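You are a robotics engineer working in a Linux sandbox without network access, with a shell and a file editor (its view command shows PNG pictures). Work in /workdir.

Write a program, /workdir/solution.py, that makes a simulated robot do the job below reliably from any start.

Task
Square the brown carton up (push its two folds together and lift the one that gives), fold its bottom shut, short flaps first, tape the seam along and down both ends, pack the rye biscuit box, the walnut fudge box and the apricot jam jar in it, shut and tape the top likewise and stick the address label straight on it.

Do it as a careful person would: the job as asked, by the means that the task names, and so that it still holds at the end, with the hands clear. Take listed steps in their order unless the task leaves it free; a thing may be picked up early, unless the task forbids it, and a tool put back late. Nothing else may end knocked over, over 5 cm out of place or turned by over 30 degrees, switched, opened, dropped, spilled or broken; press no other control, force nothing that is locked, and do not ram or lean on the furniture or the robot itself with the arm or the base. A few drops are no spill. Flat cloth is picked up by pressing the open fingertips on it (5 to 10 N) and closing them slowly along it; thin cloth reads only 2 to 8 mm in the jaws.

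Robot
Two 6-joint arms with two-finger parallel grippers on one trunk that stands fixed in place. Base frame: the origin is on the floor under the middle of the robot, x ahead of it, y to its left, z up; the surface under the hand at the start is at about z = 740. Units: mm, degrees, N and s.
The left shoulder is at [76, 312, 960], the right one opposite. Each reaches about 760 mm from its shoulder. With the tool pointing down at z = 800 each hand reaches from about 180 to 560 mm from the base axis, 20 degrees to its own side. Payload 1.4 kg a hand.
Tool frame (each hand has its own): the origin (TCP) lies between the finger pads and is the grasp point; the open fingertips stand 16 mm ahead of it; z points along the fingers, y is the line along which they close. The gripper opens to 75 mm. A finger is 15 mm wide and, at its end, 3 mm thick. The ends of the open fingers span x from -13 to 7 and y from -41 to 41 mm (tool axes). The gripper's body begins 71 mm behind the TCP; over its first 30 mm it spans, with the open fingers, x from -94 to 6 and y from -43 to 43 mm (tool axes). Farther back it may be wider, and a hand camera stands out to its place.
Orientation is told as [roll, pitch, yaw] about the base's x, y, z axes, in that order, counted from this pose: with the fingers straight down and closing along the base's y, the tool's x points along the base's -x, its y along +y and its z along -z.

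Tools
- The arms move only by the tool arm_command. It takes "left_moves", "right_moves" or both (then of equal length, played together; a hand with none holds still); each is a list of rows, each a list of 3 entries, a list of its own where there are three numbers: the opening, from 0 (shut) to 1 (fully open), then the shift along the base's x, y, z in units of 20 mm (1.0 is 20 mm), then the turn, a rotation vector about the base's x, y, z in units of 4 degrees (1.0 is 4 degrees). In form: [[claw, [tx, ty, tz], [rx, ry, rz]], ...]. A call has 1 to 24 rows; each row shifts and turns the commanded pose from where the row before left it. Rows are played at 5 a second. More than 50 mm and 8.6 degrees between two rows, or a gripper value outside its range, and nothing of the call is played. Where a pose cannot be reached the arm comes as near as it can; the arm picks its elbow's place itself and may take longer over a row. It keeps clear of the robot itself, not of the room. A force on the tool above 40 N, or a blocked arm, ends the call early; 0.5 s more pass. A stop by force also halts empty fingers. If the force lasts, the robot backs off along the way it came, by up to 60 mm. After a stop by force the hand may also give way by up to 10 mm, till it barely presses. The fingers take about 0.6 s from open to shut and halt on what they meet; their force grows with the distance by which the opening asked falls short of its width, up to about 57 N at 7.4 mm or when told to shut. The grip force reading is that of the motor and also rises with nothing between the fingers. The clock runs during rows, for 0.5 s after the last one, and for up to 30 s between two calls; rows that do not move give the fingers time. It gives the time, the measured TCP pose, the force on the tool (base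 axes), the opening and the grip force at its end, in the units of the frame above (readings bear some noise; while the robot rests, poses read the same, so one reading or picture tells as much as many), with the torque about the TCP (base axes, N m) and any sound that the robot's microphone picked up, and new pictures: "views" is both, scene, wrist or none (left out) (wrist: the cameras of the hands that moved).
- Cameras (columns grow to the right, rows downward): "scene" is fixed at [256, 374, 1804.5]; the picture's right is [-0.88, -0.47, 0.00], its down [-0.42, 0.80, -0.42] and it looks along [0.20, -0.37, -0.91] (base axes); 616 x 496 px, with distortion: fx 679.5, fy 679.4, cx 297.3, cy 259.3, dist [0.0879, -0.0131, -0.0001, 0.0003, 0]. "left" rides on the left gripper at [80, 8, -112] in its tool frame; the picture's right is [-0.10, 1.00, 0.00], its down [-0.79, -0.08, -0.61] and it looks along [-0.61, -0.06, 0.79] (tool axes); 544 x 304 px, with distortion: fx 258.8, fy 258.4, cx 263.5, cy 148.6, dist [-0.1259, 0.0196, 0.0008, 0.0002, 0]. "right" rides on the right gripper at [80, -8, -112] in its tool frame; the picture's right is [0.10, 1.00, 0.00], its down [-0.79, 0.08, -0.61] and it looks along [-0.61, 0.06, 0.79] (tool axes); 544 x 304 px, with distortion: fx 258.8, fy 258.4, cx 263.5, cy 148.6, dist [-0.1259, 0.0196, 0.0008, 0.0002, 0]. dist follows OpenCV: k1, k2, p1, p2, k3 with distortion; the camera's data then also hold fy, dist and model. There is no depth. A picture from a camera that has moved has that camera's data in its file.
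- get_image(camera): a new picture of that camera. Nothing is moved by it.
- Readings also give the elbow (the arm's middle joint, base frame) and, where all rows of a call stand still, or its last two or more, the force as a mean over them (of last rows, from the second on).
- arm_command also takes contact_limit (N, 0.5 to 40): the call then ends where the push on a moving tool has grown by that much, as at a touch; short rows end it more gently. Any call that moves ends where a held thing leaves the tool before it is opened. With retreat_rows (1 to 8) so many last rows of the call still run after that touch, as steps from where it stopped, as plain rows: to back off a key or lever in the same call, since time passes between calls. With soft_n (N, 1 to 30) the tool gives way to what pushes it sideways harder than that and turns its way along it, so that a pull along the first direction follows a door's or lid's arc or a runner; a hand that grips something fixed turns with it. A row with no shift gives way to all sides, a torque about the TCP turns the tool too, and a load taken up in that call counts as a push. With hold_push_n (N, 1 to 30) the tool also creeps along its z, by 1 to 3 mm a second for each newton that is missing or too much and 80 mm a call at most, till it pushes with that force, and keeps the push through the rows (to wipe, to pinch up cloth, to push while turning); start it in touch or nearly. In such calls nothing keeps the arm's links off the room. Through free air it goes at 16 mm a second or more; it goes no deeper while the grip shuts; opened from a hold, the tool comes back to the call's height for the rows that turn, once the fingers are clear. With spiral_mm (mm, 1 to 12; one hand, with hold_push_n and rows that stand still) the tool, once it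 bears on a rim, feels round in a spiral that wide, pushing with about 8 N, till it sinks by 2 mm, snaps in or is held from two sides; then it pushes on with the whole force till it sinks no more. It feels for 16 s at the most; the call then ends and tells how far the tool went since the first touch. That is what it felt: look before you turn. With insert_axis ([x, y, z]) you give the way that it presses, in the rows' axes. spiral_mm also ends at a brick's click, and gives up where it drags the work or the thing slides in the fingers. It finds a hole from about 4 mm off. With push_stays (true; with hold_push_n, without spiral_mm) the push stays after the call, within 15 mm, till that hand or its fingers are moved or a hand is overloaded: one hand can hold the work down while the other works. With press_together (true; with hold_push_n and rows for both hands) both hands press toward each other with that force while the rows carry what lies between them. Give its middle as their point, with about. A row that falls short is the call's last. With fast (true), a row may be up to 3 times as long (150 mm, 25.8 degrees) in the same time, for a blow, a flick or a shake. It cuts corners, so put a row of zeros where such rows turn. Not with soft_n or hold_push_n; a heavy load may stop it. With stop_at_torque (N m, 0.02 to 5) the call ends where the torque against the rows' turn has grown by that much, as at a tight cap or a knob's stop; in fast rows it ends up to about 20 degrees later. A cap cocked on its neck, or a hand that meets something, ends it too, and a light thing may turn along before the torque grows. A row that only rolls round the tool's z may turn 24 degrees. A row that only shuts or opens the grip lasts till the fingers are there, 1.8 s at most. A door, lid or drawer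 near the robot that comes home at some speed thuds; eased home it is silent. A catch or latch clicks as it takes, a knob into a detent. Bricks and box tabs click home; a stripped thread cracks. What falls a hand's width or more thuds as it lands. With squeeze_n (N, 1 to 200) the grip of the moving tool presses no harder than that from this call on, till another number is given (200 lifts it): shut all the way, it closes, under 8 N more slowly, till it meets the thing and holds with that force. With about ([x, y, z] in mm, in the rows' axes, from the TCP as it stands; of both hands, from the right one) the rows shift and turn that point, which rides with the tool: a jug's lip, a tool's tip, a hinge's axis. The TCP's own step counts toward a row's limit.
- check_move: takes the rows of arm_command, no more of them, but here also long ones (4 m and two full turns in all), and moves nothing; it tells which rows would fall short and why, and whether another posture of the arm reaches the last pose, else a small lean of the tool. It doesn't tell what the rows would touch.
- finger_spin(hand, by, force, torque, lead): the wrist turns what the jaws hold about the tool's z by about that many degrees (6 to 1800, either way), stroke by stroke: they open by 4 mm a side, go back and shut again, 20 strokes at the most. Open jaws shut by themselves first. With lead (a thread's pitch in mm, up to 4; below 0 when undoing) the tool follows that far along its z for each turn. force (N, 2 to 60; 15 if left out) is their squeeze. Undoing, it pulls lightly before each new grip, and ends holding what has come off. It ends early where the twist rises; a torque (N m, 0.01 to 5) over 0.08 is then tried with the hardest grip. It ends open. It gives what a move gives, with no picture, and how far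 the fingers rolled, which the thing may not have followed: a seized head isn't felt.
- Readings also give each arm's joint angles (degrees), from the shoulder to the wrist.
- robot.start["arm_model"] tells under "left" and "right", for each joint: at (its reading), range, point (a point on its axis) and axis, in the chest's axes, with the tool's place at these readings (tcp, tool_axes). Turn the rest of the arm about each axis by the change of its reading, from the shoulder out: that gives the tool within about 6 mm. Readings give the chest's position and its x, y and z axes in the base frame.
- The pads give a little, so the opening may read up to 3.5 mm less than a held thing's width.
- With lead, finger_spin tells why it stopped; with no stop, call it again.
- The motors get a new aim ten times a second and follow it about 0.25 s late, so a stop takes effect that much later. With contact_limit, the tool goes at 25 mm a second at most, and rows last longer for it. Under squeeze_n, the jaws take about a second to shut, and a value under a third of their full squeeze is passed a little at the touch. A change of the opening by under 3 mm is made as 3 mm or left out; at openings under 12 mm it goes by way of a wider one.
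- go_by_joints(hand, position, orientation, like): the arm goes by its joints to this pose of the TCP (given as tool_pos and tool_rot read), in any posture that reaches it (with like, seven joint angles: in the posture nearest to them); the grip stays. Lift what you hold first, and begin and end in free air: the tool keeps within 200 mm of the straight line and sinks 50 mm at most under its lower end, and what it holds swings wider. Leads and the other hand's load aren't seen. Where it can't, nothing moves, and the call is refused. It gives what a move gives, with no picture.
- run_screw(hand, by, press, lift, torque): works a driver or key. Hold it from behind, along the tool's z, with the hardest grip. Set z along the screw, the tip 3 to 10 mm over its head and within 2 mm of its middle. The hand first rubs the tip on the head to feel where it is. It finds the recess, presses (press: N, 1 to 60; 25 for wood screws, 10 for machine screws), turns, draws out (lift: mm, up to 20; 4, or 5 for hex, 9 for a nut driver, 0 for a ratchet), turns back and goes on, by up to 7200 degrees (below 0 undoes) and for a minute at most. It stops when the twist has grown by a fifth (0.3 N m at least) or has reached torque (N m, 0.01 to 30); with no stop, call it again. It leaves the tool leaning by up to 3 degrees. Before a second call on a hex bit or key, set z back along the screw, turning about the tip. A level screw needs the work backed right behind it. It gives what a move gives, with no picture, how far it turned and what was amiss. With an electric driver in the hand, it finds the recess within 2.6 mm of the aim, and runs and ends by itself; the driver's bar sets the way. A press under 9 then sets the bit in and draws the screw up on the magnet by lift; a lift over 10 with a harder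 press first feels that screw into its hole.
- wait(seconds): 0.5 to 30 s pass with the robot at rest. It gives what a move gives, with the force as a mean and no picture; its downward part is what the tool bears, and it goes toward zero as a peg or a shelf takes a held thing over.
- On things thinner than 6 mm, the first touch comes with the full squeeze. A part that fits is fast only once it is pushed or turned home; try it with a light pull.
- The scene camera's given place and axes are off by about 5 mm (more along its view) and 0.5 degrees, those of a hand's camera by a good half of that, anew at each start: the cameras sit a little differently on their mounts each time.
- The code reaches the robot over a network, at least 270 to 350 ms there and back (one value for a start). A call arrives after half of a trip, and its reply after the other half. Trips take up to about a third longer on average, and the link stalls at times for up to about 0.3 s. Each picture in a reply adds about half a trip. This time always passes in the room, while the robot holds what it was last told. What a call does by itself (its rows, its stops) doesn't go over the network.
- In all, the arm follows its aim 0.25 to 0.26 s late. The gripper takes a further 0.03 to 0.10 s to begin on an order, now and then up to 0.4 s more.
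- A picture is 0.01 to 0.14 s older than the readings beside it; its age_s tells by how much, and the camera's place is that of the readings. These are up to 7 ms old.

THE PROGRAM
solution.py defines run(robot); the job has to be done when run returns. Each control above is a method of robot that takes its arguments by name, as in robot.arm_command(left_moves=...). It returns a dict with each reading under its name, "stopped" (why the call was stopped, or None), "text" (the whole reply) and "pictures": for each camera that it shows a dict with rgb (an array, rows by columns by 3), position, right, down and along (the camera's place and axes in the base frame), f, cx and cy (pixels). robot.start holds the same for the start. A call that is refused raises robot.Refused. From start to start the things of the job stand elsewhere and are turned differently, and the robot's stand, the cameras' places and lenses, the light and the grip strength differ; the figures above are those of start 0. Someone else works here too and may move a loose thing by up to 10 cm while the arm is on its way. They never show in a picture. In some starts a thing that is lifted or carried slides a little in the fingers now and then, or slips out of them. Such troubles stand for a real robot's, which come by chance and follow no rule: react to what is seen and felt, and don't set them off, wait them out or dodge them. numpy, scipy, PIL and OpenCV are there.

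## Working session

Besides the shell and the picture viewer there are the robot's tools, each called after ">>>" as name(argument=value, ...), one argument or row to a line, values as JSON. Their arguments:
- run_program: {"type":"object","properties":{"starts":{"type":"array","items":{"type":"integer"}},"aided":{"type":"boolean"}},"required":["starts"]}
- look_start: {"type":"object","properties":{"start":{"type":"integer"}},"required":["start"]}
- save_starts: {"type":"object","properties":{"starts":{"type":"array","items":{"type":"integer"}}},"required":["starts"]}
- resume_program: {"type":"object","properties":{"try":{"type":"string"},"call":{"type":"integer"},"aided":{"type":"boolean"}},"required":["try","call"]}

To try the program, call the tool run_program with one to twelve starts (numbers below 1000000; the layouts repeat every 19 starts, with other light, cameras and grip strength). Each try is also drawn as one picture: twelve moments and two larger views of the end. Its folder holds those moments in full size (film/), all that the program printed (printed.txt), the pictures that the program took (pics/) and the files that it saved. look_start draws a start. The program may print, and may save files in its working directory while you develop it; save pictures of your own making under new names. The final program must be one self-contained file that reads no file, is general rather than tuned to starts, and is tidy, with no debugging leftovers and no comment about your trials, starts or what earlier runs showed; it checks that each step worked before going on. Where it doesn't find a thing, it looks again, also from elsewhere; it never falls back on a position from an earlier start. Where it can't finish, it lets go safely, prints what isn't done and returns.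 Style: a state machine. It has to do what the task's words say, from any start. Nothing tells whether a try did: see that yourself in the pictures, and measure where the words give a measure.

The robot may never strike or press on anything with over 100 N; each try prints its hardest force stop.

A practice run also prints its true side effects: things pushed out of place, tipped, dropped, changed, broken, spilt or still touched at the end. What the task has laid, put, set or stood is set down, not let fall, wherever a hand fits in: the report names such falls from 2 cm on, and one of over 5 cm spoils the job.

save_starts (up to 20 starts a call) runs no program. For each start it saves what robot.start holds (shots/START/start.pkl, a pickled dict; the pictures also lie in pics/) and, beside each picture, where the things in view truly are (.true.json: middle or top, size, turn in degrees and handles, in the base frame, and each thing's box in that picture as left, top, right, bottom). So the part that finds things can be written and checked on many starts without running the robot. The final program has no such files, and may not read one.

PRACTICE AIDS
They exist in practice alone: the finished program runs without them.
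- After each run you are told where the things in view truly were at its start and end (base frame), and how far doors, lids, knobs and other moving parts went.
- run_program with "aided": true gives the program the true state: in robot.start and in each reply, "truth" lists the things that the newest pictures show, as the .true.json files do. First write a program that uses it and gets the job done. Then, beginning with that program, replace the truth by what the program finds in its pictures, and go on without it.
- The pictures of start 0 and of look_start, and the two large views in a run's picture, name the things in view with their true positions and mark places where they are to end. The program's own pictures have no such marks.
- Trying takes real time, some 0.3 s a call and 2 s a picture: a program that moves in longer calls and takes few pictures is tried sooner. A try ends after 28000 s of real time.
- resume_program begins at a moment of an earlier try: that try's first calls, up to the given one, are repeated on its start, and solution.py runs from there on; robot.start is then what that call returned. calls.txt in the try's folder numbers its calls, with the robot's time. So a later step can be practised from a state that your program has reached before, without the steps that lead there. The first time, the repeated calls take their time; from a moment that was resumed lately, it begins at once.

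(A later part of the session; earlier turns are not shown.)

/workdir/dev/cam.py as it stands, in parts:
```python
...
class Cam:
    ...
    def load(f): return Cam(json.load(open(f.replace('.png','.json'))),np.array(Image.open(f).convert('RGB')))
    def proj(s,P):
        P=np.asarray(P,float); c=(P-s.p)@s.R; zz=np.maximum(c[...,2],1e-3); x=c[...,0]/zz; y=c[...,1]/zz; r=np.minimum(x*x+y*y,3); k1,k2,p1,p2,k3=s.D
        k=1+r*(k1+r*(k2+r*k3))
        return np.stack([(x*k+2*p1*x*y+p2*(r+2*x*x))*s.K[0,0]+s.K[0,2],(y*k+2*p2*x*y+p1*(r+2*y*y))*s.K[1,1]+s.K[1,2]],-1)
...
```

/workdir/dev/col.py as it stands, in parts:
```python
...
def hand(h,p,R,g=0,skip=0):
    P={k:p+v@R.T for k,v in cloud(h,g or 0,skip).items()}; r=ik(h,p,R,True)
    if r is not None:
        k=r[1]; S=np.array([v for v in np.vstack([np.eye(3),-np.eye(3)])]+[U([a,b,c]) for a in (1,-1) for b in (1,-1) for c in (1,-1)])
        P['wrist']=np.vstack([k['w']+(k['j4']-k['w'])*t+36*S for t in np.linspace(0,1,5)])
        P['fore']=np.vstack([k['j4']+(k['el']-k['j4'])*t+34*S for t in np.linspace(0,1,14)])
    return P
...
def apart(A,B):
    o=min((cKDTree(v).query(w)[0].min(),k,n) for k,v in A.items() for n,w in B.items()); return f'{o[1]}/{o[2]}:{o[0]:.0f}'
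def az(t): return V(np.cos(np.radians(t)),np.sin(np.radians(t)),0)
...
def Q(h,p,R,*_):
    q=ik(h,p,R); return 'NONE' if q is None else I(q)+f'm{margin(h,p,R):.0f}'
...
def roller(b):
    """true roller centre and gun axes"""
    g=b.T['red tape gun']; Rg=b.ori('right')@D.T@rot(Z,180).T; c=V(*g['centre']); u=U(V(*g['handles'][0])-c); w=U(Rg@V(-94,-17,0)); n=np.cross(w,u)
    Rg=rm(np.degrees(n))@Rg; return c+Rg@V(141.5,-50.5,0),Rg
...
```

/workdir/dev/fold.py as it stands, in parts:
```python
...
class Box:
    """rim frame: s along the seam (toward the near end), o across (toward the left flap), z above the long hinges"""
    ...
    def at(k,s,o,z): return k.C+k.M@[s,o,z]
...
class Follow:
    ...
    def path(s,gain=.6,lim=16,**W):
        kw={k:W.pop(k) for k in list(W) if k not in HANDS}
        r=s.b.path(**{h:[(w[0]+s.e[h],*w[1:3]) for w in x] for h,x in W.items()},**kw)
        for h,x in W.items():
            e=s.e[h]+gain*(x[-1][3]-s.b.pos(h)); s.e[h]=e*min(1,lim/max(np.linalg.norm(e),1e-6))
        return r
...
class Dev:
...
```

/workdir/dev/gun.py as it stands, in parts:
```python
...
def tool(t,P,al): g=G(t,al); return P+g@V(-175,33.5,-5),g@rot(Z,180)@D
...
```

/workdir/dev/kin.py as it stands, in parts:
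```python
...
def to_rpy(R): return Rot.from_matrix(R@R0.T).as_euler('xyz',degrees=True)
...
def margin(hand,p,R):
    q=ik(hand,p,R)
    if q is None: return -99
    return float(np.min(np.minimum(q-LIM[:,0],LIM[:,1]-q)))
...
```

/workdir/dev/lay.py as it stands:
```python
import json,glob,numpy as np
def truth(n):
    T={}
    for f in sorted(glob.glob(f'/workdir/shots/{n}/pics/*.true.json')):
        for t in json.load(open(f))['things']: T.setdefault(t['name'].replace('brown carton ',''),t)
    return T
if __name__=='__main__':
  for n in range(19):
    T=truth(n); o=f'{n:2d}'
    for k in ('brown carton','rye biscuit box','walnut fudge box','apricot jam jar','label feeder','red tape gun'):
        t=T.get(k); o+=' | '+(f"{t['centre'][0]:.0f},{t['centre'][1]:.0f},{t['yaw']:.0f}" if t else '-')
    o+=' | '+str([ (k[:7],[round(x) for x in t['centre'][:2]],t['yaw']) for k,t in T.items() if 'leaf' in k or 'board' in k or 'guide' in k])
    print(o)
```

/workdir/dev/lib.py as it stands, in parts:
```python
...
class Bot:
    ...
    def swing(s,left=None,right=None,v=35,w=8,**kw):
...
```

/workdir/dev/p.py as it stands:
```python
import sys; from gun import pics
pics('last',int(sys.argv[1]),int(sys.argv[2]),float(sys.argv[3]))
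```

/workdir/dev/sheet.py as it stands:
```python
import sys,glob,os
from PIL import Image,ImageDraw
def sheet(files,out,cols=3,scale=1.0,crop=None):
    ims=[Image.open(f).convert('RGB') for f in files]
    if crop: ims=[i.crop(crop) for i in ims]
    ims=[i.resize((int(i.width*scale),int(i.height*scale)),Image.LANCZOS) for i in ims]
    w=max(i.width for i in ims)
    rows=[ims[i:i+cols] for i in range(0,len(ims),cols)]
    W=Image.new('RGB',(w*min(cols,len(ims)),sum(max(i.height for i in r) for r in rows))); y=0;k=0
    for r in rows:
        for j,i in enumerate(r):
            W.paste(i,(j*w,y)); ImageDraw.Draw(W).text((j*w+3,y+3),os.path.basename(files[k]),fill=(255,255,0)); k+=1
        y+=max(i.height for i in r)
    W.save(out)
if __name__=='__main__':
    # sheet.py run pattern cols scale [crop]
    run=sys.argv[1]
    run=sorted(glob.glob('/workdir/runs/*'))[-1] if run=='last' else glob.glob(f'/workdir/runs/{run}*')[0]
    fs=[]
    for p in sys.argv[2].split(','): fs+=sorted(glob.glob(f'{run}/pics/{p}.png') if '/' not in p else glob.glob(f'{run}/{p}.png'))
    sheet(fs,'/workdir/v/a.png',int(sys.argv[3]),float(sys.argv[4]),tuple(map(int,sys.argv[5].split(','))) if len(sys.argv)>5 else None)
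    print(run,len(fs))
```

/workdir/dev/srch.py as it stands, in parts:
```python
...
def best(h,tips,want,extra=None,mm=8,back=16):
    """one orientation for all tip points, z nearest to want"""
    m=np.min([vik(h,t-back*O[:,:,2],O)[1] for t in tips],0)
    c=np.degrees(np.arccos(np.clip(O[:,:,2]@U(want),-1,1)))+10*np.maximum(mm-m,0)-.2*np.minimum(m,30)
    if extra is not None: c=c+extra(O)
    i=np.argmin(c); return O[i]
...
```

View /workdir/v/a.png

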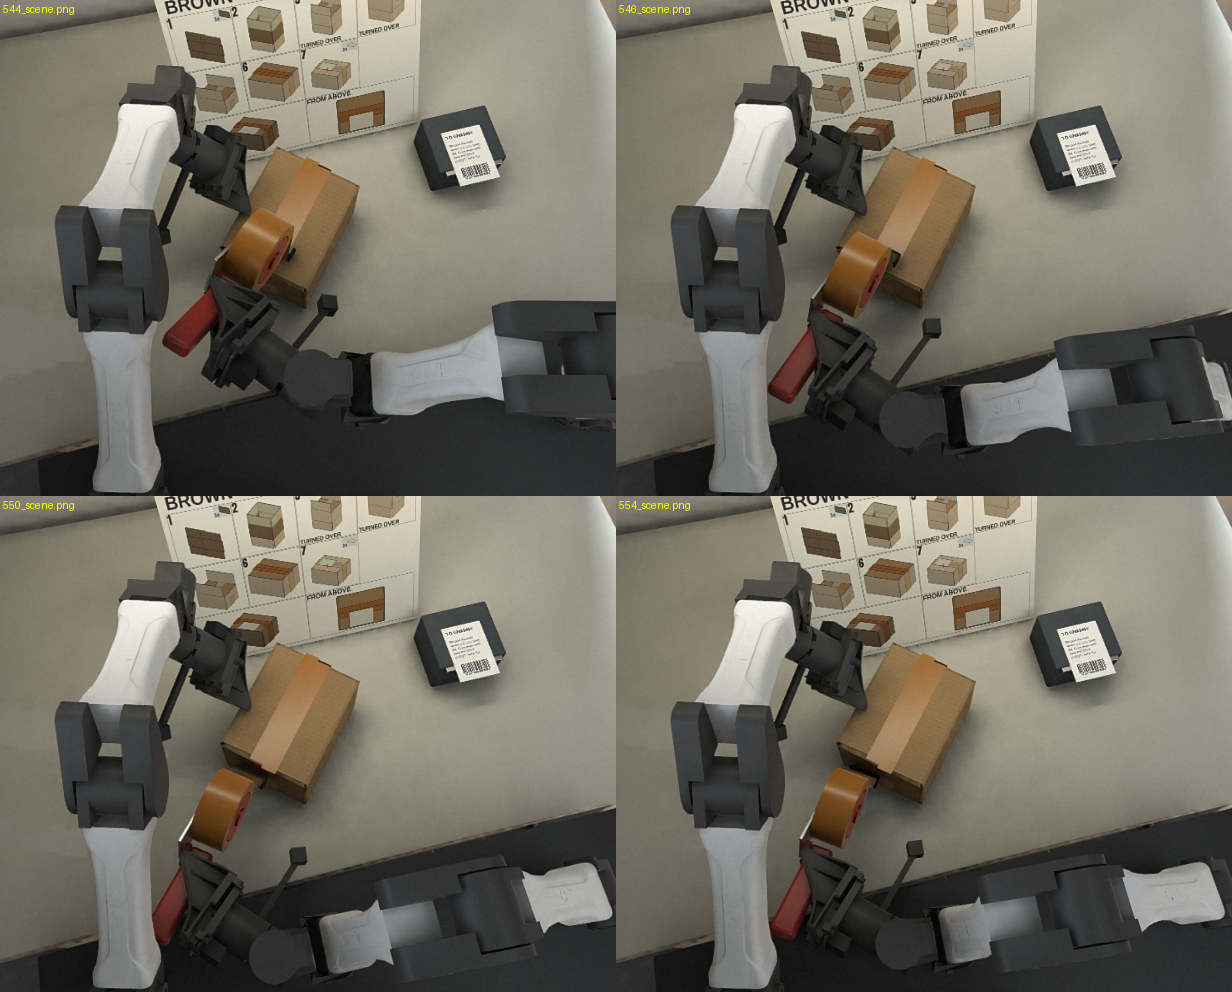

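```bash
cd /workdir/dev; python3 lay.py; python3 - <<'E'
from lay import *
T=truth(7)
for k in T:
    if 'leaf' in k or 'feeder' in k or 'label' in k or 'gun' in k or k=='brown carton': print(T[k])
E
```

```text
 0 | 464,-26,-94 | 474,175,-97 | 352,171,-72 | 603,167,-63 | 621,-355,-83 | 463,-523,8 | []
 1 | - | 361,370,61 | 221,379,-113 | 464,309,-80 | 419,-216,-92 | 320,-387,-2 | [('parcel ', [653, 90], -90.0)]
 2 | 382,147,-86 | 450,390,-90 | 356,426,100 | 545,380,-90 | 565,-170,-90 | 436,-305,0 | []
 3 | 370,34,-107 | 405,309,-98 | 267,320,-115 | 531,243,-63 | 495,-244,-79 | 379,-414,8 | []
 4 | 410,197,-85 | 388,397,87 | 269,373,120 | 472,416,-69 | 471,-148,-90 | - | [('parcel ', [691, 33], -95.0)]
 5 | 350,81,-110 | 416,293,-73 | 315,315,-76 | 513,317,-59 | 469,-258,-82 | - | [('parcel ', [660, 48], -91.0)]
 6 | 398,174,-99 | 452,360,74 | 319,391,123 | 542,354,-88 | 547,-137,-96 | 428,-324,13 | []
 7 | 359,25,-90 | 400,240,-90 | 305,212,-80 | 495,230,-90 | 515,-320,-90 | 386,-455,0 | []
 8 | 323,127,-85 | 366,346,100 | 228,386,-2 | 466,367,-105 | 459,-219,-90 | - | [('parcel ', [639, 38], -90.0)]
 9 | 470,184,-83 | 464,438,-89 | 321,403,153 | 556,411,-73 | 556,-129,-99 | 462,-321,9 | []
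10 | 456,53,-81 | 533,267,78 | 399,279,48 | 632,267,-95 | 616,-241,-77 | 459,-447,2 | []
11 | - | 400,340,-90 | 268,397,-117 | 495,330,-90 | 515,-220,-90 | 386,-355,0 | [('parcel ', [705, 30], -90.0)]
12 | 476,146,-64 | 523,358,-103 | 379,365,-123 | 616,320,-95 | 577,-191,-116 | - | []
13 | - | 400,317,-94 | 278,333,22 | 496,276,-70 | 521,-252,-92 | 375,-438,-9 | [('parcel ', [684, 47], -90.0)]
14 | 344,83,-83 | 333,250,-179 | 223,294,-80 | 456,313,-113 | 431,-244,-87 | - | [('parcel ', [669, -6], -94.0)]
15 | - | 504,308,-102 | 378,300,173 | 596,356,-113 | - | - | []
16 | 361,63,-112 | 380,315,-87 | 277,370,43 | 477,349,-60 | 478,-192,-97 | - | []
17 | - | 431,424,-55 | 281,378,2 | 532,348,-98 | 512,-160,-89 | 418,-348,-13 | []
18 | 353,165,-87 | 407,386,-98 | 280,408,-69 | 518,412,-79 | 478,-141,-92 | - | [('parcel ', [673, 76], -95.0)]
{'name': 'brown carton', 'centre': [359.0, 25.0, 742.0], 'size': [200.0, 106.0, 4.0], 'yaw': -90.0, 'tilt': 0, 'foot_top_z': [740.0, 743.0], 'box': [191, 24, 222, 106]}
{'name': 'address label', 'centre': [485.0, -320.0, 815.0], 'size': [70.0, 105.0, 0.0], 'yaw': -90.0, 'tilt': 0, 'foot_top_z': [814.0, 816.0], 'box': [-26, 182, 27, 228]}
{'name': 'label feeder', 'centre': [515.0, -320.0, 777.0], 'size': [120.0, 118.0, 75.0], 'yaw': -90.0, 'tilt': 0, 'foot_top_z': [740.0, 815.0], 'box': [-26, 167, 70, 243]}
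{'name': 'red tape gun', 'centre': [386.0, -455.0, 769.0], 'size': [307.0, 125.0, 58.0], 'yaw': 0.0, 'tilt': 0, 'foot_top_z': [740.0, 798.0], 'handles': [[292.0, -472.0, 769.0]], 'box': [-26, 160, -14, 214]}
```

```bash
cd /workdir; python3 - <<'E'
import sys; sys.path.insert(0,'dev')
from lay import *
for n in (1,8,11,14):
    T=truth(n); print([t for k,t in T.items() if 'leaf' in k])
E
cat >> dev/fold.py <<'E'
def look(h,eye,target,zmin=850,near=None):
    """tool pose that puts the hand camera at eye looking at target, the hand above zmin"""
    s=SIDE[h]; cp=V(80,8*s,-112); al=U(V(-.61,-.06*s,.79)); rt=V(-.1*s,1,0); rt=U(rt-al*(rt@al)); C=np.c_[rt,np.cross(al,rt),al]
    d=U(V(*target)-eye); best=None
    for r in range(0,360,10):
        x=U(rot(d,r)@np.cross(d,Z+.01)); R=np.c_[x,np.cross(d,x),d]@C.T; p=eye-R@cp
        low=min(v[:,2].min() for v in hand(h,p,R,1).values()); m=min(margin(h,p,R),20)+min(0,low-zmin)
        q=ik(h,p,R); m-=0 if q is None else abs(q[5])*.05
        if best is None or m>best[0]: best=(m,p,R)
    return best[1:],best[0]
E
cd dev; cat > t.py <<'E'
from fold import *
k=Box((430,0,848),147)
for h,e,t in (('right',k.at(-190,-90,130),k.at(-103,0,-30)),('right',k.at(-170,-130,120),k.at(-103,0,-30)),('left',k.at(230,30,110),k.at(103,0,-30)),('right',V(400,-490,1010),V(441,-491,769)),('right',V(330,-320,960),V(470,-320,815))):
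    P,m=look(h,e,t); print(I(P[0]),I(to_rpy(P[1])),m,Q(h,*P))
E
python3 t.py
```

```text
[{'name': 'parcel leaflet', 'centre': [653.0, 90.0, 873.0], 'size': [420.0, 193.0, 265.0], 'yaw': -90.0, 'tilt': 0, 'foot_top_z': [740.0, 1005.0], 'box': [58, 162, 281, 331]}]
[{'name': 'parcel leaflet', 'centre': [639.0, 38.0, 873.0], 'size': [420.0, 193.0, 265.0], 'yaw': -90.0, 'tilt': 0, 'foot_top_z': [740.0, 1005.0], 'box': [-26, 174, 222, 331]}]
[{'name': 'parcel leaflet', 'centre': [705.0, 30.0, 873.0], 'size': [420.0, 193.0, 265.0], 'yaw': -90.0, 'tilt': 0, 'foot_top_z': [740.0, 1005.0], 'box': [68, 212, 268, 331]}]
[{'name': 'parcel leaflet', 'centre': [669.0, -6.0, 873.0], 'size': [420.0, 193.0, 265.0], 'yaw': -94.0, 'tilt': 0, 'foot_top_z': [740.0, 1005.0], 'box': [19, 161, 257, 331]}]
(526,-99,866) (-5,0,102) 9.097475373699963 (28,57,46,72,91,-74)m16
(512,-110,866) (-6,-7,86) 12.141277066130968 (26,51,57,64,87,-59)m24
(316,85,854) (-1,-5,-40) 6.199098681953329 (39,24,104,47,89,0)m41
(425,-486,874) (7,41,-108) 13.650929370554614 (-46,49,76,69,51,59)m19
(422,-320,857) (0,-6,-5) 10.499910109338618 (-3,28,97,49,90,2)m39
```

```bash
cd /workdir; cat > solution.py <<'E'
import sys; sys.path.insert(0,'/workdir/dev')
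from fold import *
def run(robot):
    b=Bot(robot); b.verb=200; k=Box((430,0,848),147)
    b.go(left=(b.pos('left')+V(0,60,90),None),right=(b.pos('right')+Z*60,None))
    P=look('right',V(380,-490,1030),V(441,-491,769))[0]; b.swing(right=(*P,1),left=(V(330,400,980),D,1)); b.img('right')
    P=look('right',V(330,-320,980),V(470,-320,815))[0]; b.swing(right=(P[0]+Z*80,P[1],1)); b.go(right=P); b.img('right')
    P=look('right',k.at(-180,-110,150),k.at(-103,0,-30))[0]; b.by('right',Z*80); b.swing(right=(P[0]+Z*80,P[1],1)); b.go(right=P); b.img('right')
    P=look('left',k.at(240,30,120),k.at(103,0,-30))[0]; b.by('right',Z*80); b.swing(right=(V(330,-400,980),D,1)); b.swing(left=(P[0]+Z*80,P[1],1)); b.go(left=P); b.img('left')
    b.by('left',Z*80); b.swing(left=(V(330,400,980),D,1))
    R=tool(k.a,k.at(116,0,-50),55)[1]; b.swing(right=(V(260,60,1060),R,0)); p=b.pos('right')
    for x,y in ((260,60),(220,100),(180,100),(140,100),(100,100),(60,100),(180,0),(140,0),(140,180),(100,180)):
        rows=[[0,((V(x,y,1060)-p)/20).tolist(),[0,0,0]]]+[[0,[0,0,-.5],[0,0,0]]]*23
        t=robot.check_move(right_moves=rows)['text']; print(x,y,t[:230].replace('\n',' '))
    b.img()
E
```

```text
(no output)
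```

>>> resume_program(
  try="081_start7",
  call=489,
  aided=true,
)

```text
start 7: the program ran to its end; ended at 802 s after 0 calls; force stops 0; side effects: none; picture: runs/082_start7/film.png
truly, at the start (base frame, mm): brown carton middle [359.0, 25.0, 742.0], turned -90.0 degrees; rye biscuit box middle [400.0, 240.0, 760.0], turned -90.0 degrees; brown carton inside top [312.0, 25.0, 818.0], turned -90.0 degrees; walnut fudge box middle [305.0, 212.0, 758.0], turned -80.0 degrees; apricot jam jar middle [495.0, 230.0, 765.0], turned -90.0 degrees; address label middle [485.0, -320.0, 815.0], turned -90.0 degrees; brown carton back wall middle [359.0, -125.0, 751.0], turned to 178.0 degrees (shut 90.0, open 0.0); brown carton back bottom flap middle [268.0, -125.0, 751.0], turned to 0.0 degrees (shut 90.0, open 0.0); brown carton back top flap middle [451.0, -125.0, 751.0], turned to 0.0 degrees (shut 90.0, open 0.0); brown carton front bottom flap middle [268.0, 25.0, 742.0], turned to 0.0 degrees (shut 90.0, open 0.0); brown carton left wall middle [359.0, 50.0, 748.0], turned to 2.0 degrees (shut 90.0, open 0.0); brown carton left bottom flap middle [272.0, 50.0, 748.0], turned to 0.0 degrees (shut 90.0, open 0.0); brown carton left top flap middle [447.0, 50.0, 748.0], turned to 0.0 degrees (shut 90.0, open 0.0); brown carton front top flap middle [451.0, 25.0, 742.0], turned to 0.0 degrees (shut 90.0, open 0.0); label feeder middle [515.0, -320.0, 777.0], turned -90.0 degrees; red tape gun middle [386.0, -455.0, 769.0], turned 0.0 degrees
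truly, at the end (base frame, mm): brown carton middle [392.0, -53.0, 795.0], turned 141.0 degrees; rye biscuit box middle [446.0, 52.0, 767.0], turned 138.0 degrees; apricot jam jar middle [488.0, -31.0, 772.0], turned -117.0 degrees; address label middle [485.0, -320.0, 815.0], turned -90.0 degrees; brown carton back top flap middle [473.0, 39.0, 871.0], turned to 52.9 degrees (shut 90.0, open 0.0); brown carton back wall middle [492.0, 63.0, 795.0], turned to 87.8 degrees (shut 90.0, open 0.0); brown carton right top flap middle [391.0, 44.0, 845.0], turned to 88.7 degrees (shut 90.0, open 0.0); red tape gun middle [442.0, -491.0, 769.0], turned 54.0 degrees; brown carton left top flap middle [493.0, -34.0, 845.0], turned to 88.7 degrees (shut 90.0, open 0.0); brown carton right wall middle [362.0, 69.0, 795.0], turned to 92.2 degrees (shut 90.0, open 0.0); brown carton front top flap middle [410.0, -30.0, 872.0], turned to 51.1 degrees (shut 90.0, open 0.0); brown carton left bottom flap middle [493.0, -34.0, 745.0], turned to 89.7 degrees (shut 90.0, open 0.0); label feeder middle [515.0, -320.0, 777.0], turned -90.0 degrees; parcel leaflet middle [705.0, -70.0, 873.0], turned -90.0 degrees
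truly, parts that move: brown carton back wall turns from 90 (shut) to 0 (open) degrees: 178 at the start, 87.6 to 178 on the way, 87.8 at the end; brown carton back bottom flap turns from 90 (shut) to 0 (open) degrees: 0 at the start, 0 to 0 on the way, 0 at the end; brown carton back top flap turns from 90 (shut) to 0 (open) degrees: 0 at the start, 0 to 90.3 on the way, 52.9 at the end; brown carton front bottom flap turns from 90 (shut) to 0 (open) degrees: 0 at the start, 0 to 90 on the way, 90 at the end; brown carton left wall turns from 90 (shut) to 0 (open) degrees: 2 at the start, 2 to 92.4 on the way, 92.2 at the end; brown carton left bottom flap turns from 90 (shut) to 0 (open) degrees: 0 at the start, 0 to 89.7 on the way, 89.7 at the end; brown carton left top flap turns from 90 (shut) to 0 (open) degrees: 0 at the start, 0 to 90 on the way, 88.7 at the end; brown carton front top flap turns from 90 (shut) to 0 (open) degrees: 0 at the start, 0 to 90.3 on the way, 51.1 at the end
  LIMIT left [486.8 136.3 926.2] [-30.7 -12.9 -32.8] [ 11.5  58.8  32.9  88.7  56.9 -25. ]
```

```bash
cd /workdir; python3 dev/p.py 5 2 1.2
```

```text
Traceback (most recent call last):
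  File "/workdir/dev/p.py", line 2, in <module>
    pics('last',int(sys.argv[1]),int(sys.argv[2]),float(sys.argv[3]))
    ~~~~^^^^^^^^^^^^^^^^^^^^^^^^^^^^^^^^^^^^^^^^^^^^^^^^^^^^^^^^^^^^^
  File "/workdir/dev/gun.py", line 19, in pics
    sheet(sorted(glob.glob(run+'/pics/*.png'))[-n:],'/workdir/v/a.png',cols,scale)
    ~~~~~^^^^^^^^^^^^^^^^^^^^^^^^^^^^^^^^^^^^^^^^^^^^^^^^^^^^^^^^^^^^^^^^^^^^^^^^^
  File "/workdir/dev/sheet.py", line 7, in sheet
    w=max(i.width for i in ims)
ValueError: max() iterable argument is empty
```

View /workdir/v/a.png

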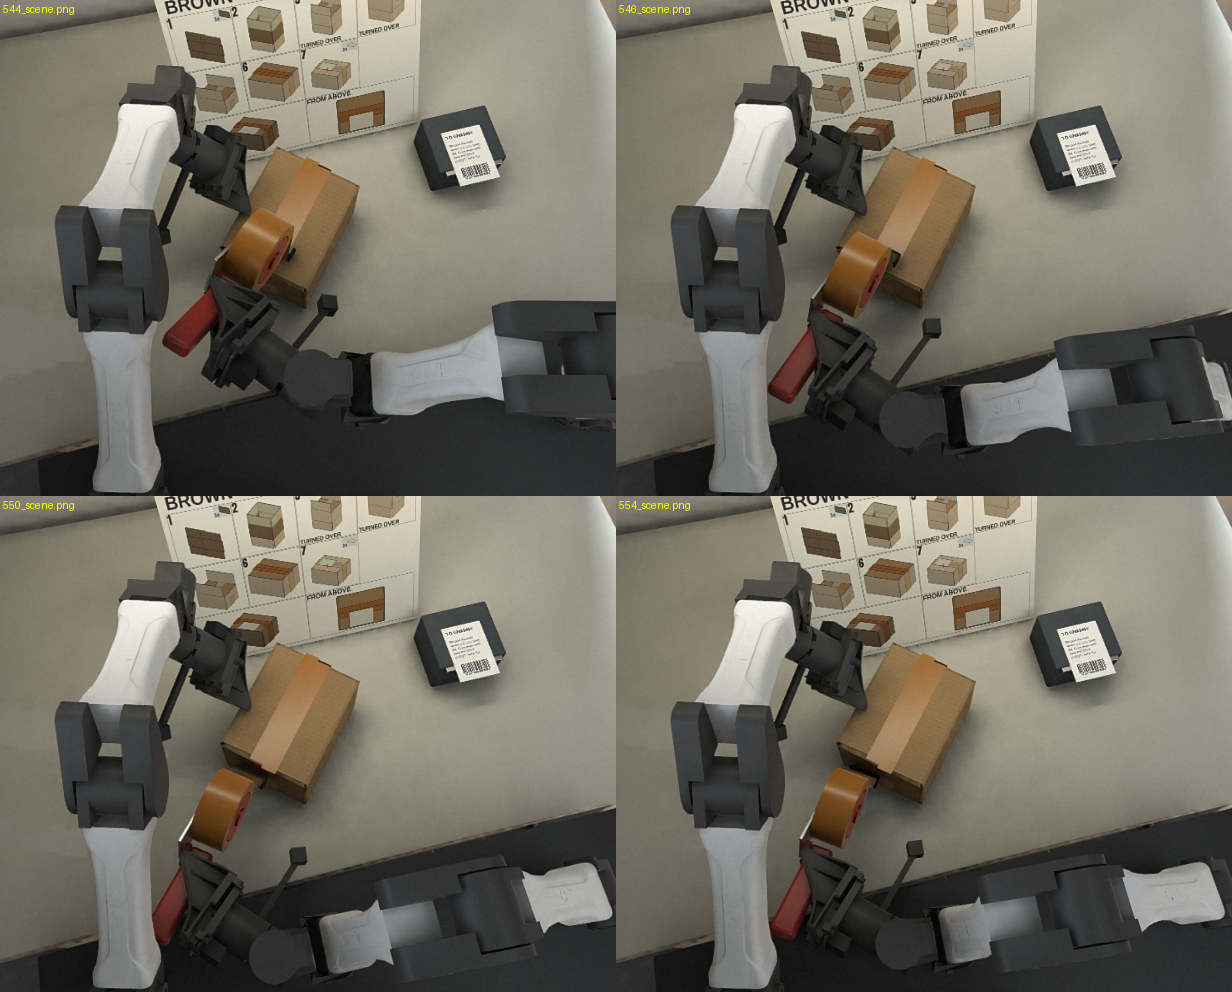

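```bash
cd /workdir; ls runs/082_start7/film; sed -n '428,440p' runs/082_start7/calls.txt | cut -c1-200; python3 - <<'E'
import sys; sys.path.insert(0,'dev')
from sheet import sheet
import glob
F=sorted(glob.glob('runs/082_start7/film/*.png'))
sheet(F[-4:],'v/a.png',2,.9)
E
```

```text
00_686s.png
01_686s.png
02_723s.png
03_723s.png
04_723s.png
05_723s.png
06_763s.png
07_763s.png
08_763s.png
09_763s.png
10_802s.png
11_802s.png
428 708.8 s arm_command
429 709.1 s get_image
430 711.0 s arm_command
431 711.3 s get_image
432 713.4 s arm_command
433 713.7 s get_image
434 716.1 s arm_command
435 716.6 s get_image
436 718.5 s arm_command
437 718.8 s get_image
438 720.8 s arm_command
439 721.2 s get_image
440 722.8 s arm_command
```

View /workdir/v/a.png

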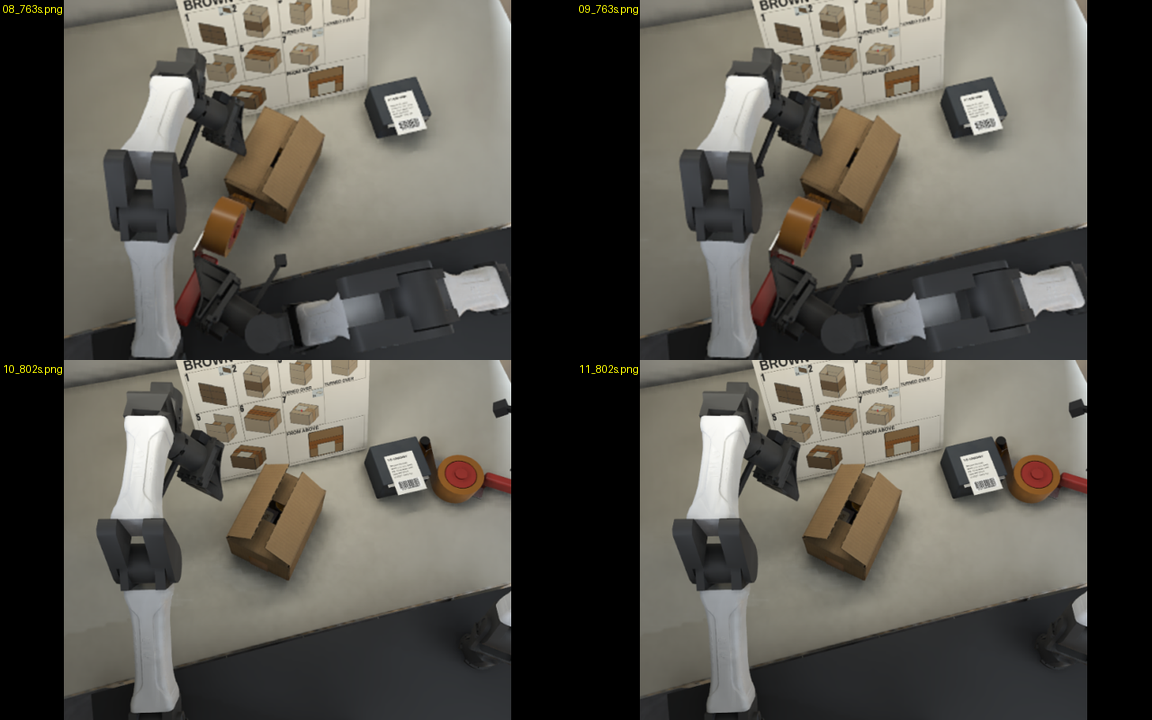

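```bash
cd /workdir; sed -i "s/b.go(left=(b.pos('left')+V(0,60,90),None),right=(b.pos('right')+Z\*60,None))/b.swing(left=(V(400,250,1000),rpy(0,-20,0)))/" solution.py; grep -n "400,250" solution.py
```

```text
5:    b.swing(left=(V(400,250,1000),rpy(0,-20,0)))
```

>>> resume_program(
  try="081_start7",
  call=489,
  aided=true,
)

```text
start 7: the program ran to its end; ended at 846 s after 29 calls; force stops 0; side effects: none; picture: runs/083_start7/film.png
truly, at the start (base frame, mm): brown carton middle [359.0, 25.0, 742.0], turned -90.0 degrees; rye biscuit box middle [400.0, 240.0, 760.0], turned -90.0 degrees; brown carton inside top [312.0, 25.0, 818.0], turned -90.0 degrees; walnut fudge box middle [305.0, 212.0, 758.0], turned -80.0 degrees; apricot jam jar middle [495.0, 230.0, 765.0], turned -90.0 degrees; address label middle [485.0, -320.0, 815.0], turned -90.0 degrees; brown carton back wall middle [359.0, -125.0, 751.0], turned to 178.0 degrees (shut 90.0, open 0.0); brown carton back bottom flap middle [268.0, -125.0, 751.0], turned to 0.0 degrees (shut 90.0, open 0.0); brown carton back top flap middle [451.0, -125.0, 751.0], turned to 0.0 degrees (shut 90.0, open 0.0); brown carton front bottom flap middle [268.0, 25.0, 742.0], turned to 0.0 degrees (shut 90.0, open 0.0); brown carton left wall middle [359.0, 50.0, 748.0], turned to 2.0 degrees (shut 90.0, open 0.0); brown carton left bottom flap middle [272.0, 50.0, 748.0], turned to 0.0 degrees (shut 90.0, open 0.0); brown carton left top flap middle [447.0, 50.0, 748.0], turned to 0.0 degrees (shut 90.0, open 0.0); brown carton front top flap middle [451.0, 25.0, 742.0], turned to 0.0 degrees (shut 90.0, open 0.0); label feeder middle [515.0, -320.0, 777.0], turned -90.0 degrees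; red tape gun middle [386.0, -455.0, 769.0], turned 0.0 degrees
truly, at the end (base frame, mm): brown carton middle [392.0, -53.0, 795.0], turned 141.0 degrees; rye biscuit box middle [446.0, 52.0, 767.0], turned 138.0 degrees; apricot jam jar middle [488.0, -31.0, 772.0], turned -117.0 degrees; address label middle [485.0, -320.0, 815.0], turned -90.0 degrees; brown carton right top flap middle [391.0, 44.0, 845.0], turned to 88.7 degrees (shut 90.0, open 0.0); brown carton front top flap middle [410.0, -30.0, 872.0], turned to 51.1 degrees (shut 90.0, open 0.0); brown carton right wall middle [362.0, 69.0, 795.0], turned to 92.2 degrees (shut 90.0, open 0.0); brown carton back top flap middle [473.0, 39.0, 871.0], turned to 52.9 degrees (shut 90.0, open 0.0); brown carton left top flap middle [493.0, -34.0, 845.0], turned to 88.7 degrees (shut 90.0, open 0.0); brown carton back wall middle [492.0, 63.0, 795.0], turned to 87.8 degrees (shut 90.0, open 0.0); brown carton left wall middle [521.0, -59.0, 795.0], turned to 92.2 degrees (shut 90.0, open 0.0); brown carton left bottom flap middle [493.0, -34.0, 745.0], turned to 89.7 degrees (shut 90.0, open 0.0)
truly, parts that move: brown carton back wall turns from 90 (shut) to 0 (open) degrees: 178 at the start, 87.8 to 178 on the way, 87.8 at the end; brown carton back bottom flap turns from 90 (shut) to 0 (open) degrees: 0 at the start, 0 to 0 on the way, 0 at the end; brown carton back top flap turns from 90 (shut) to 0 (open) degrees: 0 at the start, 0 to 52.9 on the way, 52.9 at the end; brown carton front bottom flap turns from 90 (shut) to 0 (open) degrees: 0 at the start, 0 to 90 on the way, 90 at the end; brown carton left wall turns from 90 (shut) to 0 (open) degrees: 2 at the start, 2 to 92.2 on the way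, 92.2 at the end; brown carton left bottom flap turns from 90 (shut) to 0 (open) degrees: 0 at the start, 0 to 89.7 on the way, 89.7 at the end; brown carton left top flap turns from 90 (shut) to 0 (open) degrees: 0 at the start, 0 to 88.7 on the way, 88.7 at the end; brown carton front top flap turns from 90 (shut) to 0 (open) degrees: 0 at the start, 0 to 51.1 on the way, 51.1 at the end
260 60 right hand would fall short: row 14, 15, 16, 17, 18, 19, 20, 21, 22, 23, 24 (row 14: joint 4 at its end (1 is at the shoulder); short by 7.0 mm and 0.0 degrees; no clear posture reaches the last pose from here; it does with the to
220 100 right hand would fall short: row 16, 17, 18, 19, 20, 21, 22, 23, 24 (row 16: joint 4 at its end (1 is at the shoulder); short by 12.0 mm and 0.0 degrees; no clear posture reaches the last pose from here)
180 100 right hand would fall short: row 16, 17, 18, 19, 20, 21, 22, 23, 24 (row 16: joint 4 at its end (1 is at the shoulder); short by 12.0 mm and 1.0 degrees; no clear posture reaches the last pose from here)
140 100 right hand would fall short: row 16, 17, 18, 19, 20, 21, 22, 23, 24 (row 16: joint 4 at its end (1 is at the shoulder); short by 11.0 mm and 0.0 degrees; no clear posture reaches the last pose from here)
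100 100 right hand would fall short: row 1, 2, 3, 4, 5, 6, 7, 8, 9, 10, 11, 12, 13, 14, 15, 16, 17, 18, 19, 20, 21, 22, 23, 24 (row 1: the arm would meet the robot's body; short by 30.0 mm and 0.0 degrees; no clear posture reaches the las
60 100 right hand would fall short: row 1, 2, 3, 4, 5, 6, 7, 8, 9, 10, 11, 12, 13, 14, 15, 16, 17, 18, 19, 20, 21, 22, 23, 24 (row 1: the arm would meet the robot's body; short by 67.0 mm and 0.0 degrees; no clear posture reaches the las
180 0 right hand would fall short: row 13, 14, 15, 16, 17, 18, 19, 20, 21, 22, 23, 24 (row 13: joint 3, 4 at its end (1 is at the shoulder); short by 12.0 mm and 0.0 degrees; no clear posture reaches the last pose from here)
140 0 right hand would fall short: row 13, 14, 15, 16, 17, 18, 19, 20, 21, 22, 23, 24 (row 13: joint 3, 4 at its end (1 is at the shoulder); short by 11.0 mm and 0.0 degrees; no clear posture reaches the last pose from here)
140 180 right hand would fall short: row 1, 2, 3, 4, 5, 6, 7, 8, 9, 10, 11, 12, 13, 14, 15, 16, 17, 18, 19, 20, 21, 22, 23, 24 (row 1: the arm would meet the robot's body; short by 8.0 mm and 0.0 degrees; no clear posture reaches the last
100 180 right hand would fall short: row 1, 2, 3, 4, 5, 6, 7, 8, 9, 10, 11, 12, 13, 14, 15, 16, 17, 18, 19, 20, 21, 22, 23, 24 (row 1: the arm would meet the robot's body; short by 49.0 mm and 0.0 degrees; no clear posture reaches the las
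```

```bash
cd /workdir; python3 dev/p.py 5 2 1.2
```

```text
(no output)
```

View /workdir/v/a.png

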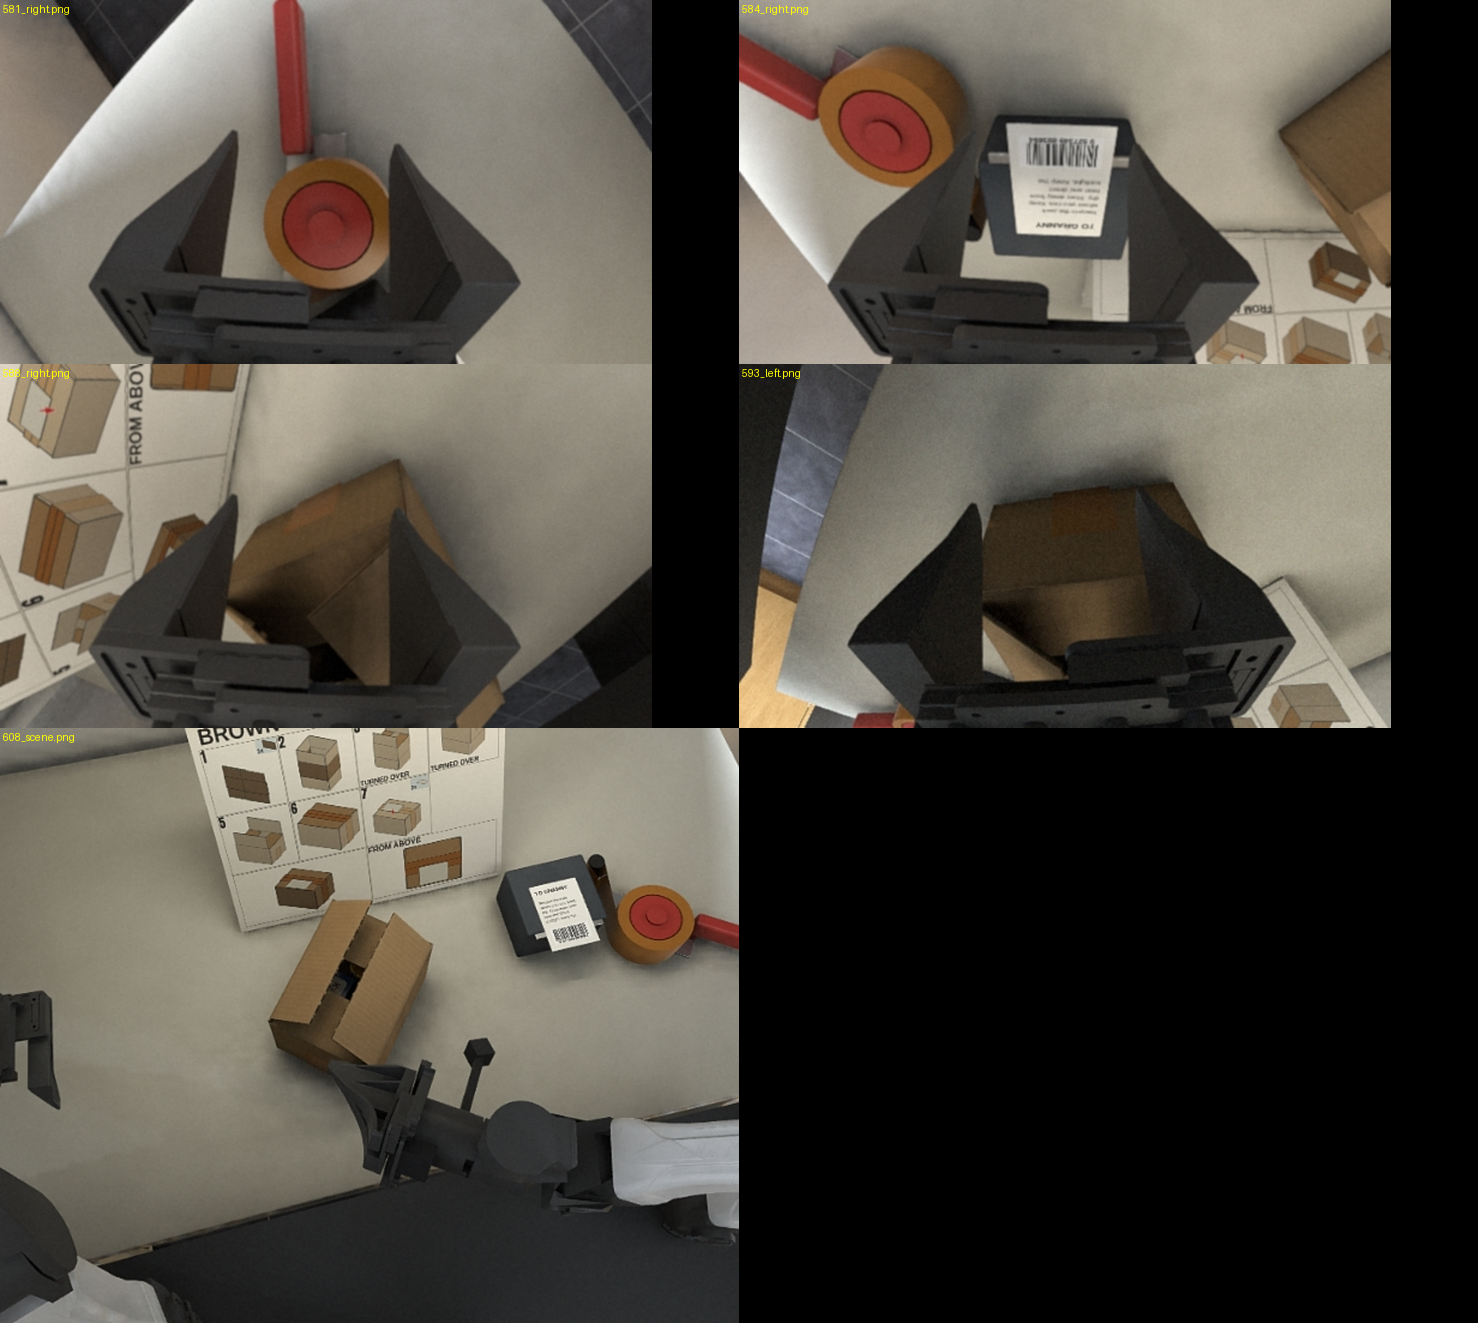

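```bash
cd /workdir; cat > solution.py <<'E'
import sys; sys.path.insert(0,'/workdir/dev')
from fold import *
def run(robot):
    b=Bot(robot); b.verb=200; E=Dev(b); k=E.k
    g=b.T['red tape gun']; Rg=rot(Z,g['yaw']); o=V(*g['centre'])+Rg@V(141.5,-50.5,0)
    R=Rg@rot(Z,-180)@D; p=o+Rg@V(-175,33.5,-5)
    b.swing(right=(p+Z*90,R,.7)); b.mv('right',p,v=12); b.jaw('right',0,squeeze_n=200); b.by('right',V(0,0,170),v=15)
    b.swing(right=tool(k.a,k.at(-150,0,80),0)); b.by('left',Z*100); b.swing(left=(V(330,350,1000),D,0))
    a=az(110); P=V(400,20,1000); b.swing(right=tool(a,P+Z*0,45)); d=az(20)
    for e,t in ((P+d*130+Z*50+a*60,P+Z*0+a*10),(P+a*130+d*40+Z*-30,P)):
        L,m=look('left',e,t-Z*25,940); print(m,Q('left',*L),I(L[0]),apart(hand('left',*L),hand('right',*b.cmd['right'])))
    b.img()
    a=az(90); P=V(430,-30,960); b.swing(right=tool(a,P,10))
    for e in (P+V(0,150,60),P+V(-60,140,20)):
        L,m=look('left',e,P+V(0,0,-30),900); print(m,Q('left',*L),I(L[0]))
        if m>0: b.swing(left=(*L,1)); b.img('left')
    b.swing(left=(V(330,350,1000),D,0)); b.img()
E
```

```text
(no output)
```

```bash
cd /workdir/dev; python3 - <<'E'
from cam import *
import glob
ims=[]
for n in (2,0,9,6,10,11,17,1):
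    from lay import truth
    g=truth(n)['red tape gun']; y=np.radians(g['yaw']); c=np.array(g['centre']); o=c+np.array([[np.cos(y),-np.sin(y),0],[np.sin(y),np.cos(y),0],[0,0,1]])@[115,-25,0]
    for f in sorted(glob.glob(f'/workdir/shots/{n}/pics/*.png')):
        C=Cam.load(f); u,v=C.proj(o); H,W=C.rgb.shape[:2]
        if 20<u<W-20 and 20<v<H-20 and (o-C.p)@C.R[:,2]>0:
            k=np.linalg.norm(o-C.p)/C.K[0,0]*2.2
            im=cv2.warpAffine(C.rgb,np.array([[k,0,190-k*u],[0,k,190-k*v]]),(380,380),flags=cv2.INTER_CUBIC); cv2.putText(im,f'{n} {f[-9:-4]}',(4,14),0,.5,(255,255,0)); ims.append(im)
print(len(ims)); ims=ims[:8]
while len(ims)%4: ims.append(ims[0]*0)
Image.fromarray(np.vstack([np.hstack(ims[i:i+4]) for i in range(0,len(ims),4)])).save('/workdir/v/a.png')
E
```

```text
12
```

View /workdir/v/a.png

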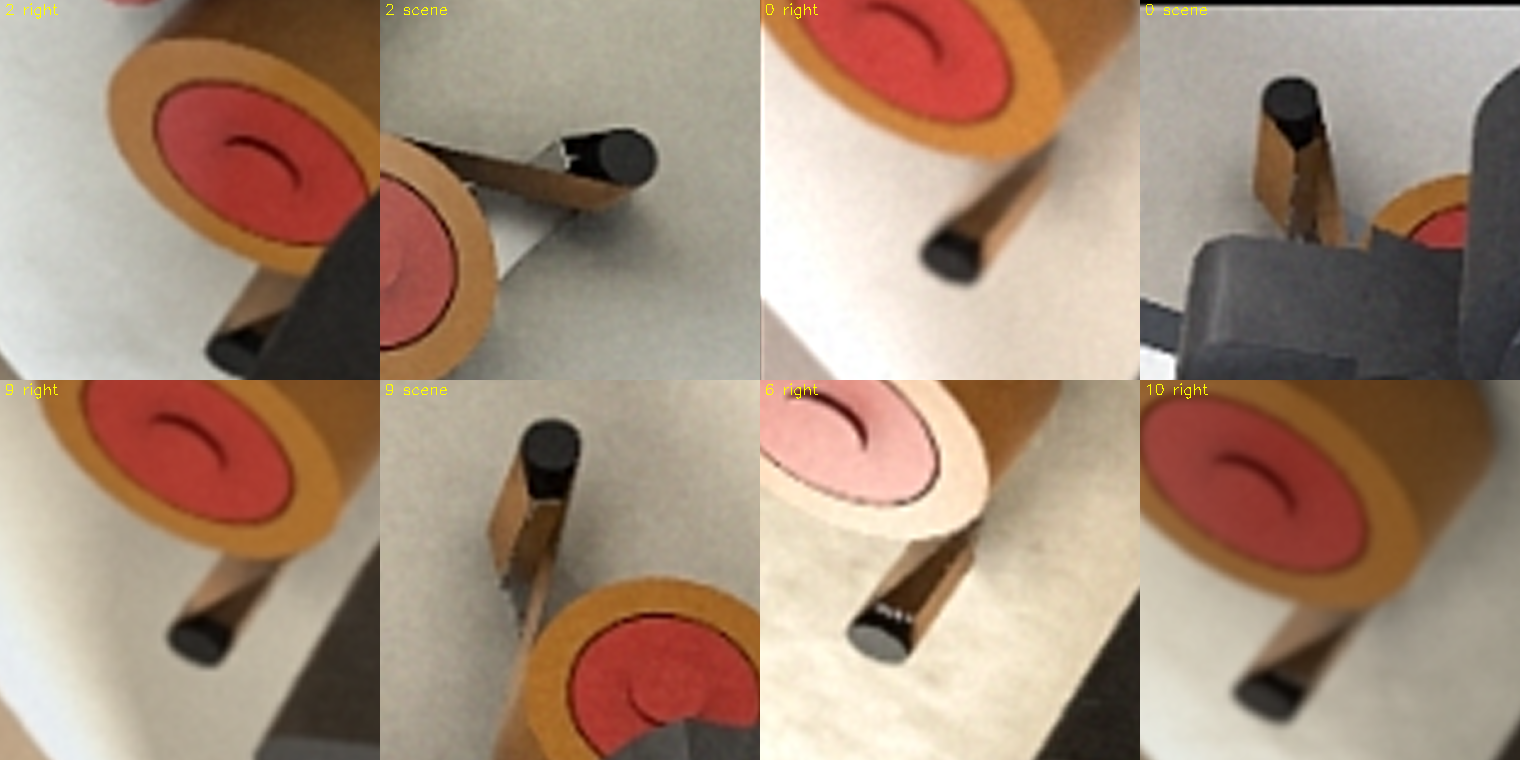

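```bash
cd /workdir; cat > solution.py <<'E'
import sys; sys.path.insert(0,'/workdir/dev')
from fold import *
def run(robot):
    b=Bot(robot); b.verb=200; E=Dev(b); k=E.k
    b.swing(left=(V(330,350,1020),rpy(0,-20,0),1))
    g=b.T['red tape gun']; Rg=rot(Z,g['yaw']); o=V(*g['centre'])+Rg@V(141.5,-50.5,0)
    R=Rg@rot(Z,-180)@D; p=o+Rg@V(-175,33.5,-5)
    b.swing(right=(p+Z*90,R,.7)); b.mv('right',p,v=12); b.jaw('right',0,squeeze_n=200); b.by('right',V(0,0,170),v=15)
    b.swing(right=tool(k.a,k.at(-150,0,100),0))
    for T,al,P,views in VIEWS:
        b.swing(right=tool(az(T),P,al))
        for e,t in views:
            L,m=look('left',e,t,925); b.swing(left=(*L,1)); b.img('left'); print(roller(b)[0])
        b.swing(left=(V(330,350,1020),rpy(0,-20,0),1))
    b.img()
VIEWS=[(180,0,V(400,-20,1010),[(V(400,150,1030),V(410,-20,985))]),(150,0,V(400,-20,1010),[(V(290,130,1060),V(410,-20,990))])]
if __name__=='__main__':
    for T,al,P,views in VIEWS:
        W=tool(az(T),P,al); print(Q('right',*W))
        for e,t in views: L,m=look('left',e,t,925); print(m,I(L[0]),Q('left',*L),apart(hand('left',*L,1),hand('right',*W)),apart(hand('left',*L,1),{'roller':np.array([P+Z*z+az(T-90)*o-az(T)*s for z in range(0,200,10) for o in (-25,0,25) for s in (0,30,60)])}))
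E
python3 solution.py
```

```text
(18,10,92,-12,18,0)m16
18.01892622117582 (407,18,990) (30,31,65,66,55,-40)m22 body/finger:45 finger/roller:2
(23,-7,109,-12,53,0)m51
19.991468594472224 (369,30,1008) (35,13,88,50,75,0)m38 body/finger:59 body/roller:7
```

```bash
cd /workdir; python3 - <<'E'
s=open('solution.py').read()
s=s.replace("VIEWS=[(180,0,V(400,-20,1010),[(V(400,150,1030),V(410,-20,985))]),(150,0,V(400,-20,1010),[(V(290,130,1060),V(410,-20,990))])]","VIEWS=[(180,0,V(400,-20,1010),[(V(405,175,1020),V(410,-20,1060))]),(130,20,V(400,-20,1010),[(V(290,150,1000),V(400,-20,1060))])]")
open('solution.py','w').write(s)
E
python3 solution.py
```

```text
(18,10,92,-12,18,0)m16
17.9100646352199 (409,39,1043) (22,6,101,27,38,-42)m36 finger/finger:60 finger/roller:20
(48,-14,115,-11,98,-20)m60
19.90050871281001 (362,37,1034) (27,-11,127,-1,56,2)m48 finger/body:54 finger/roller:47
```

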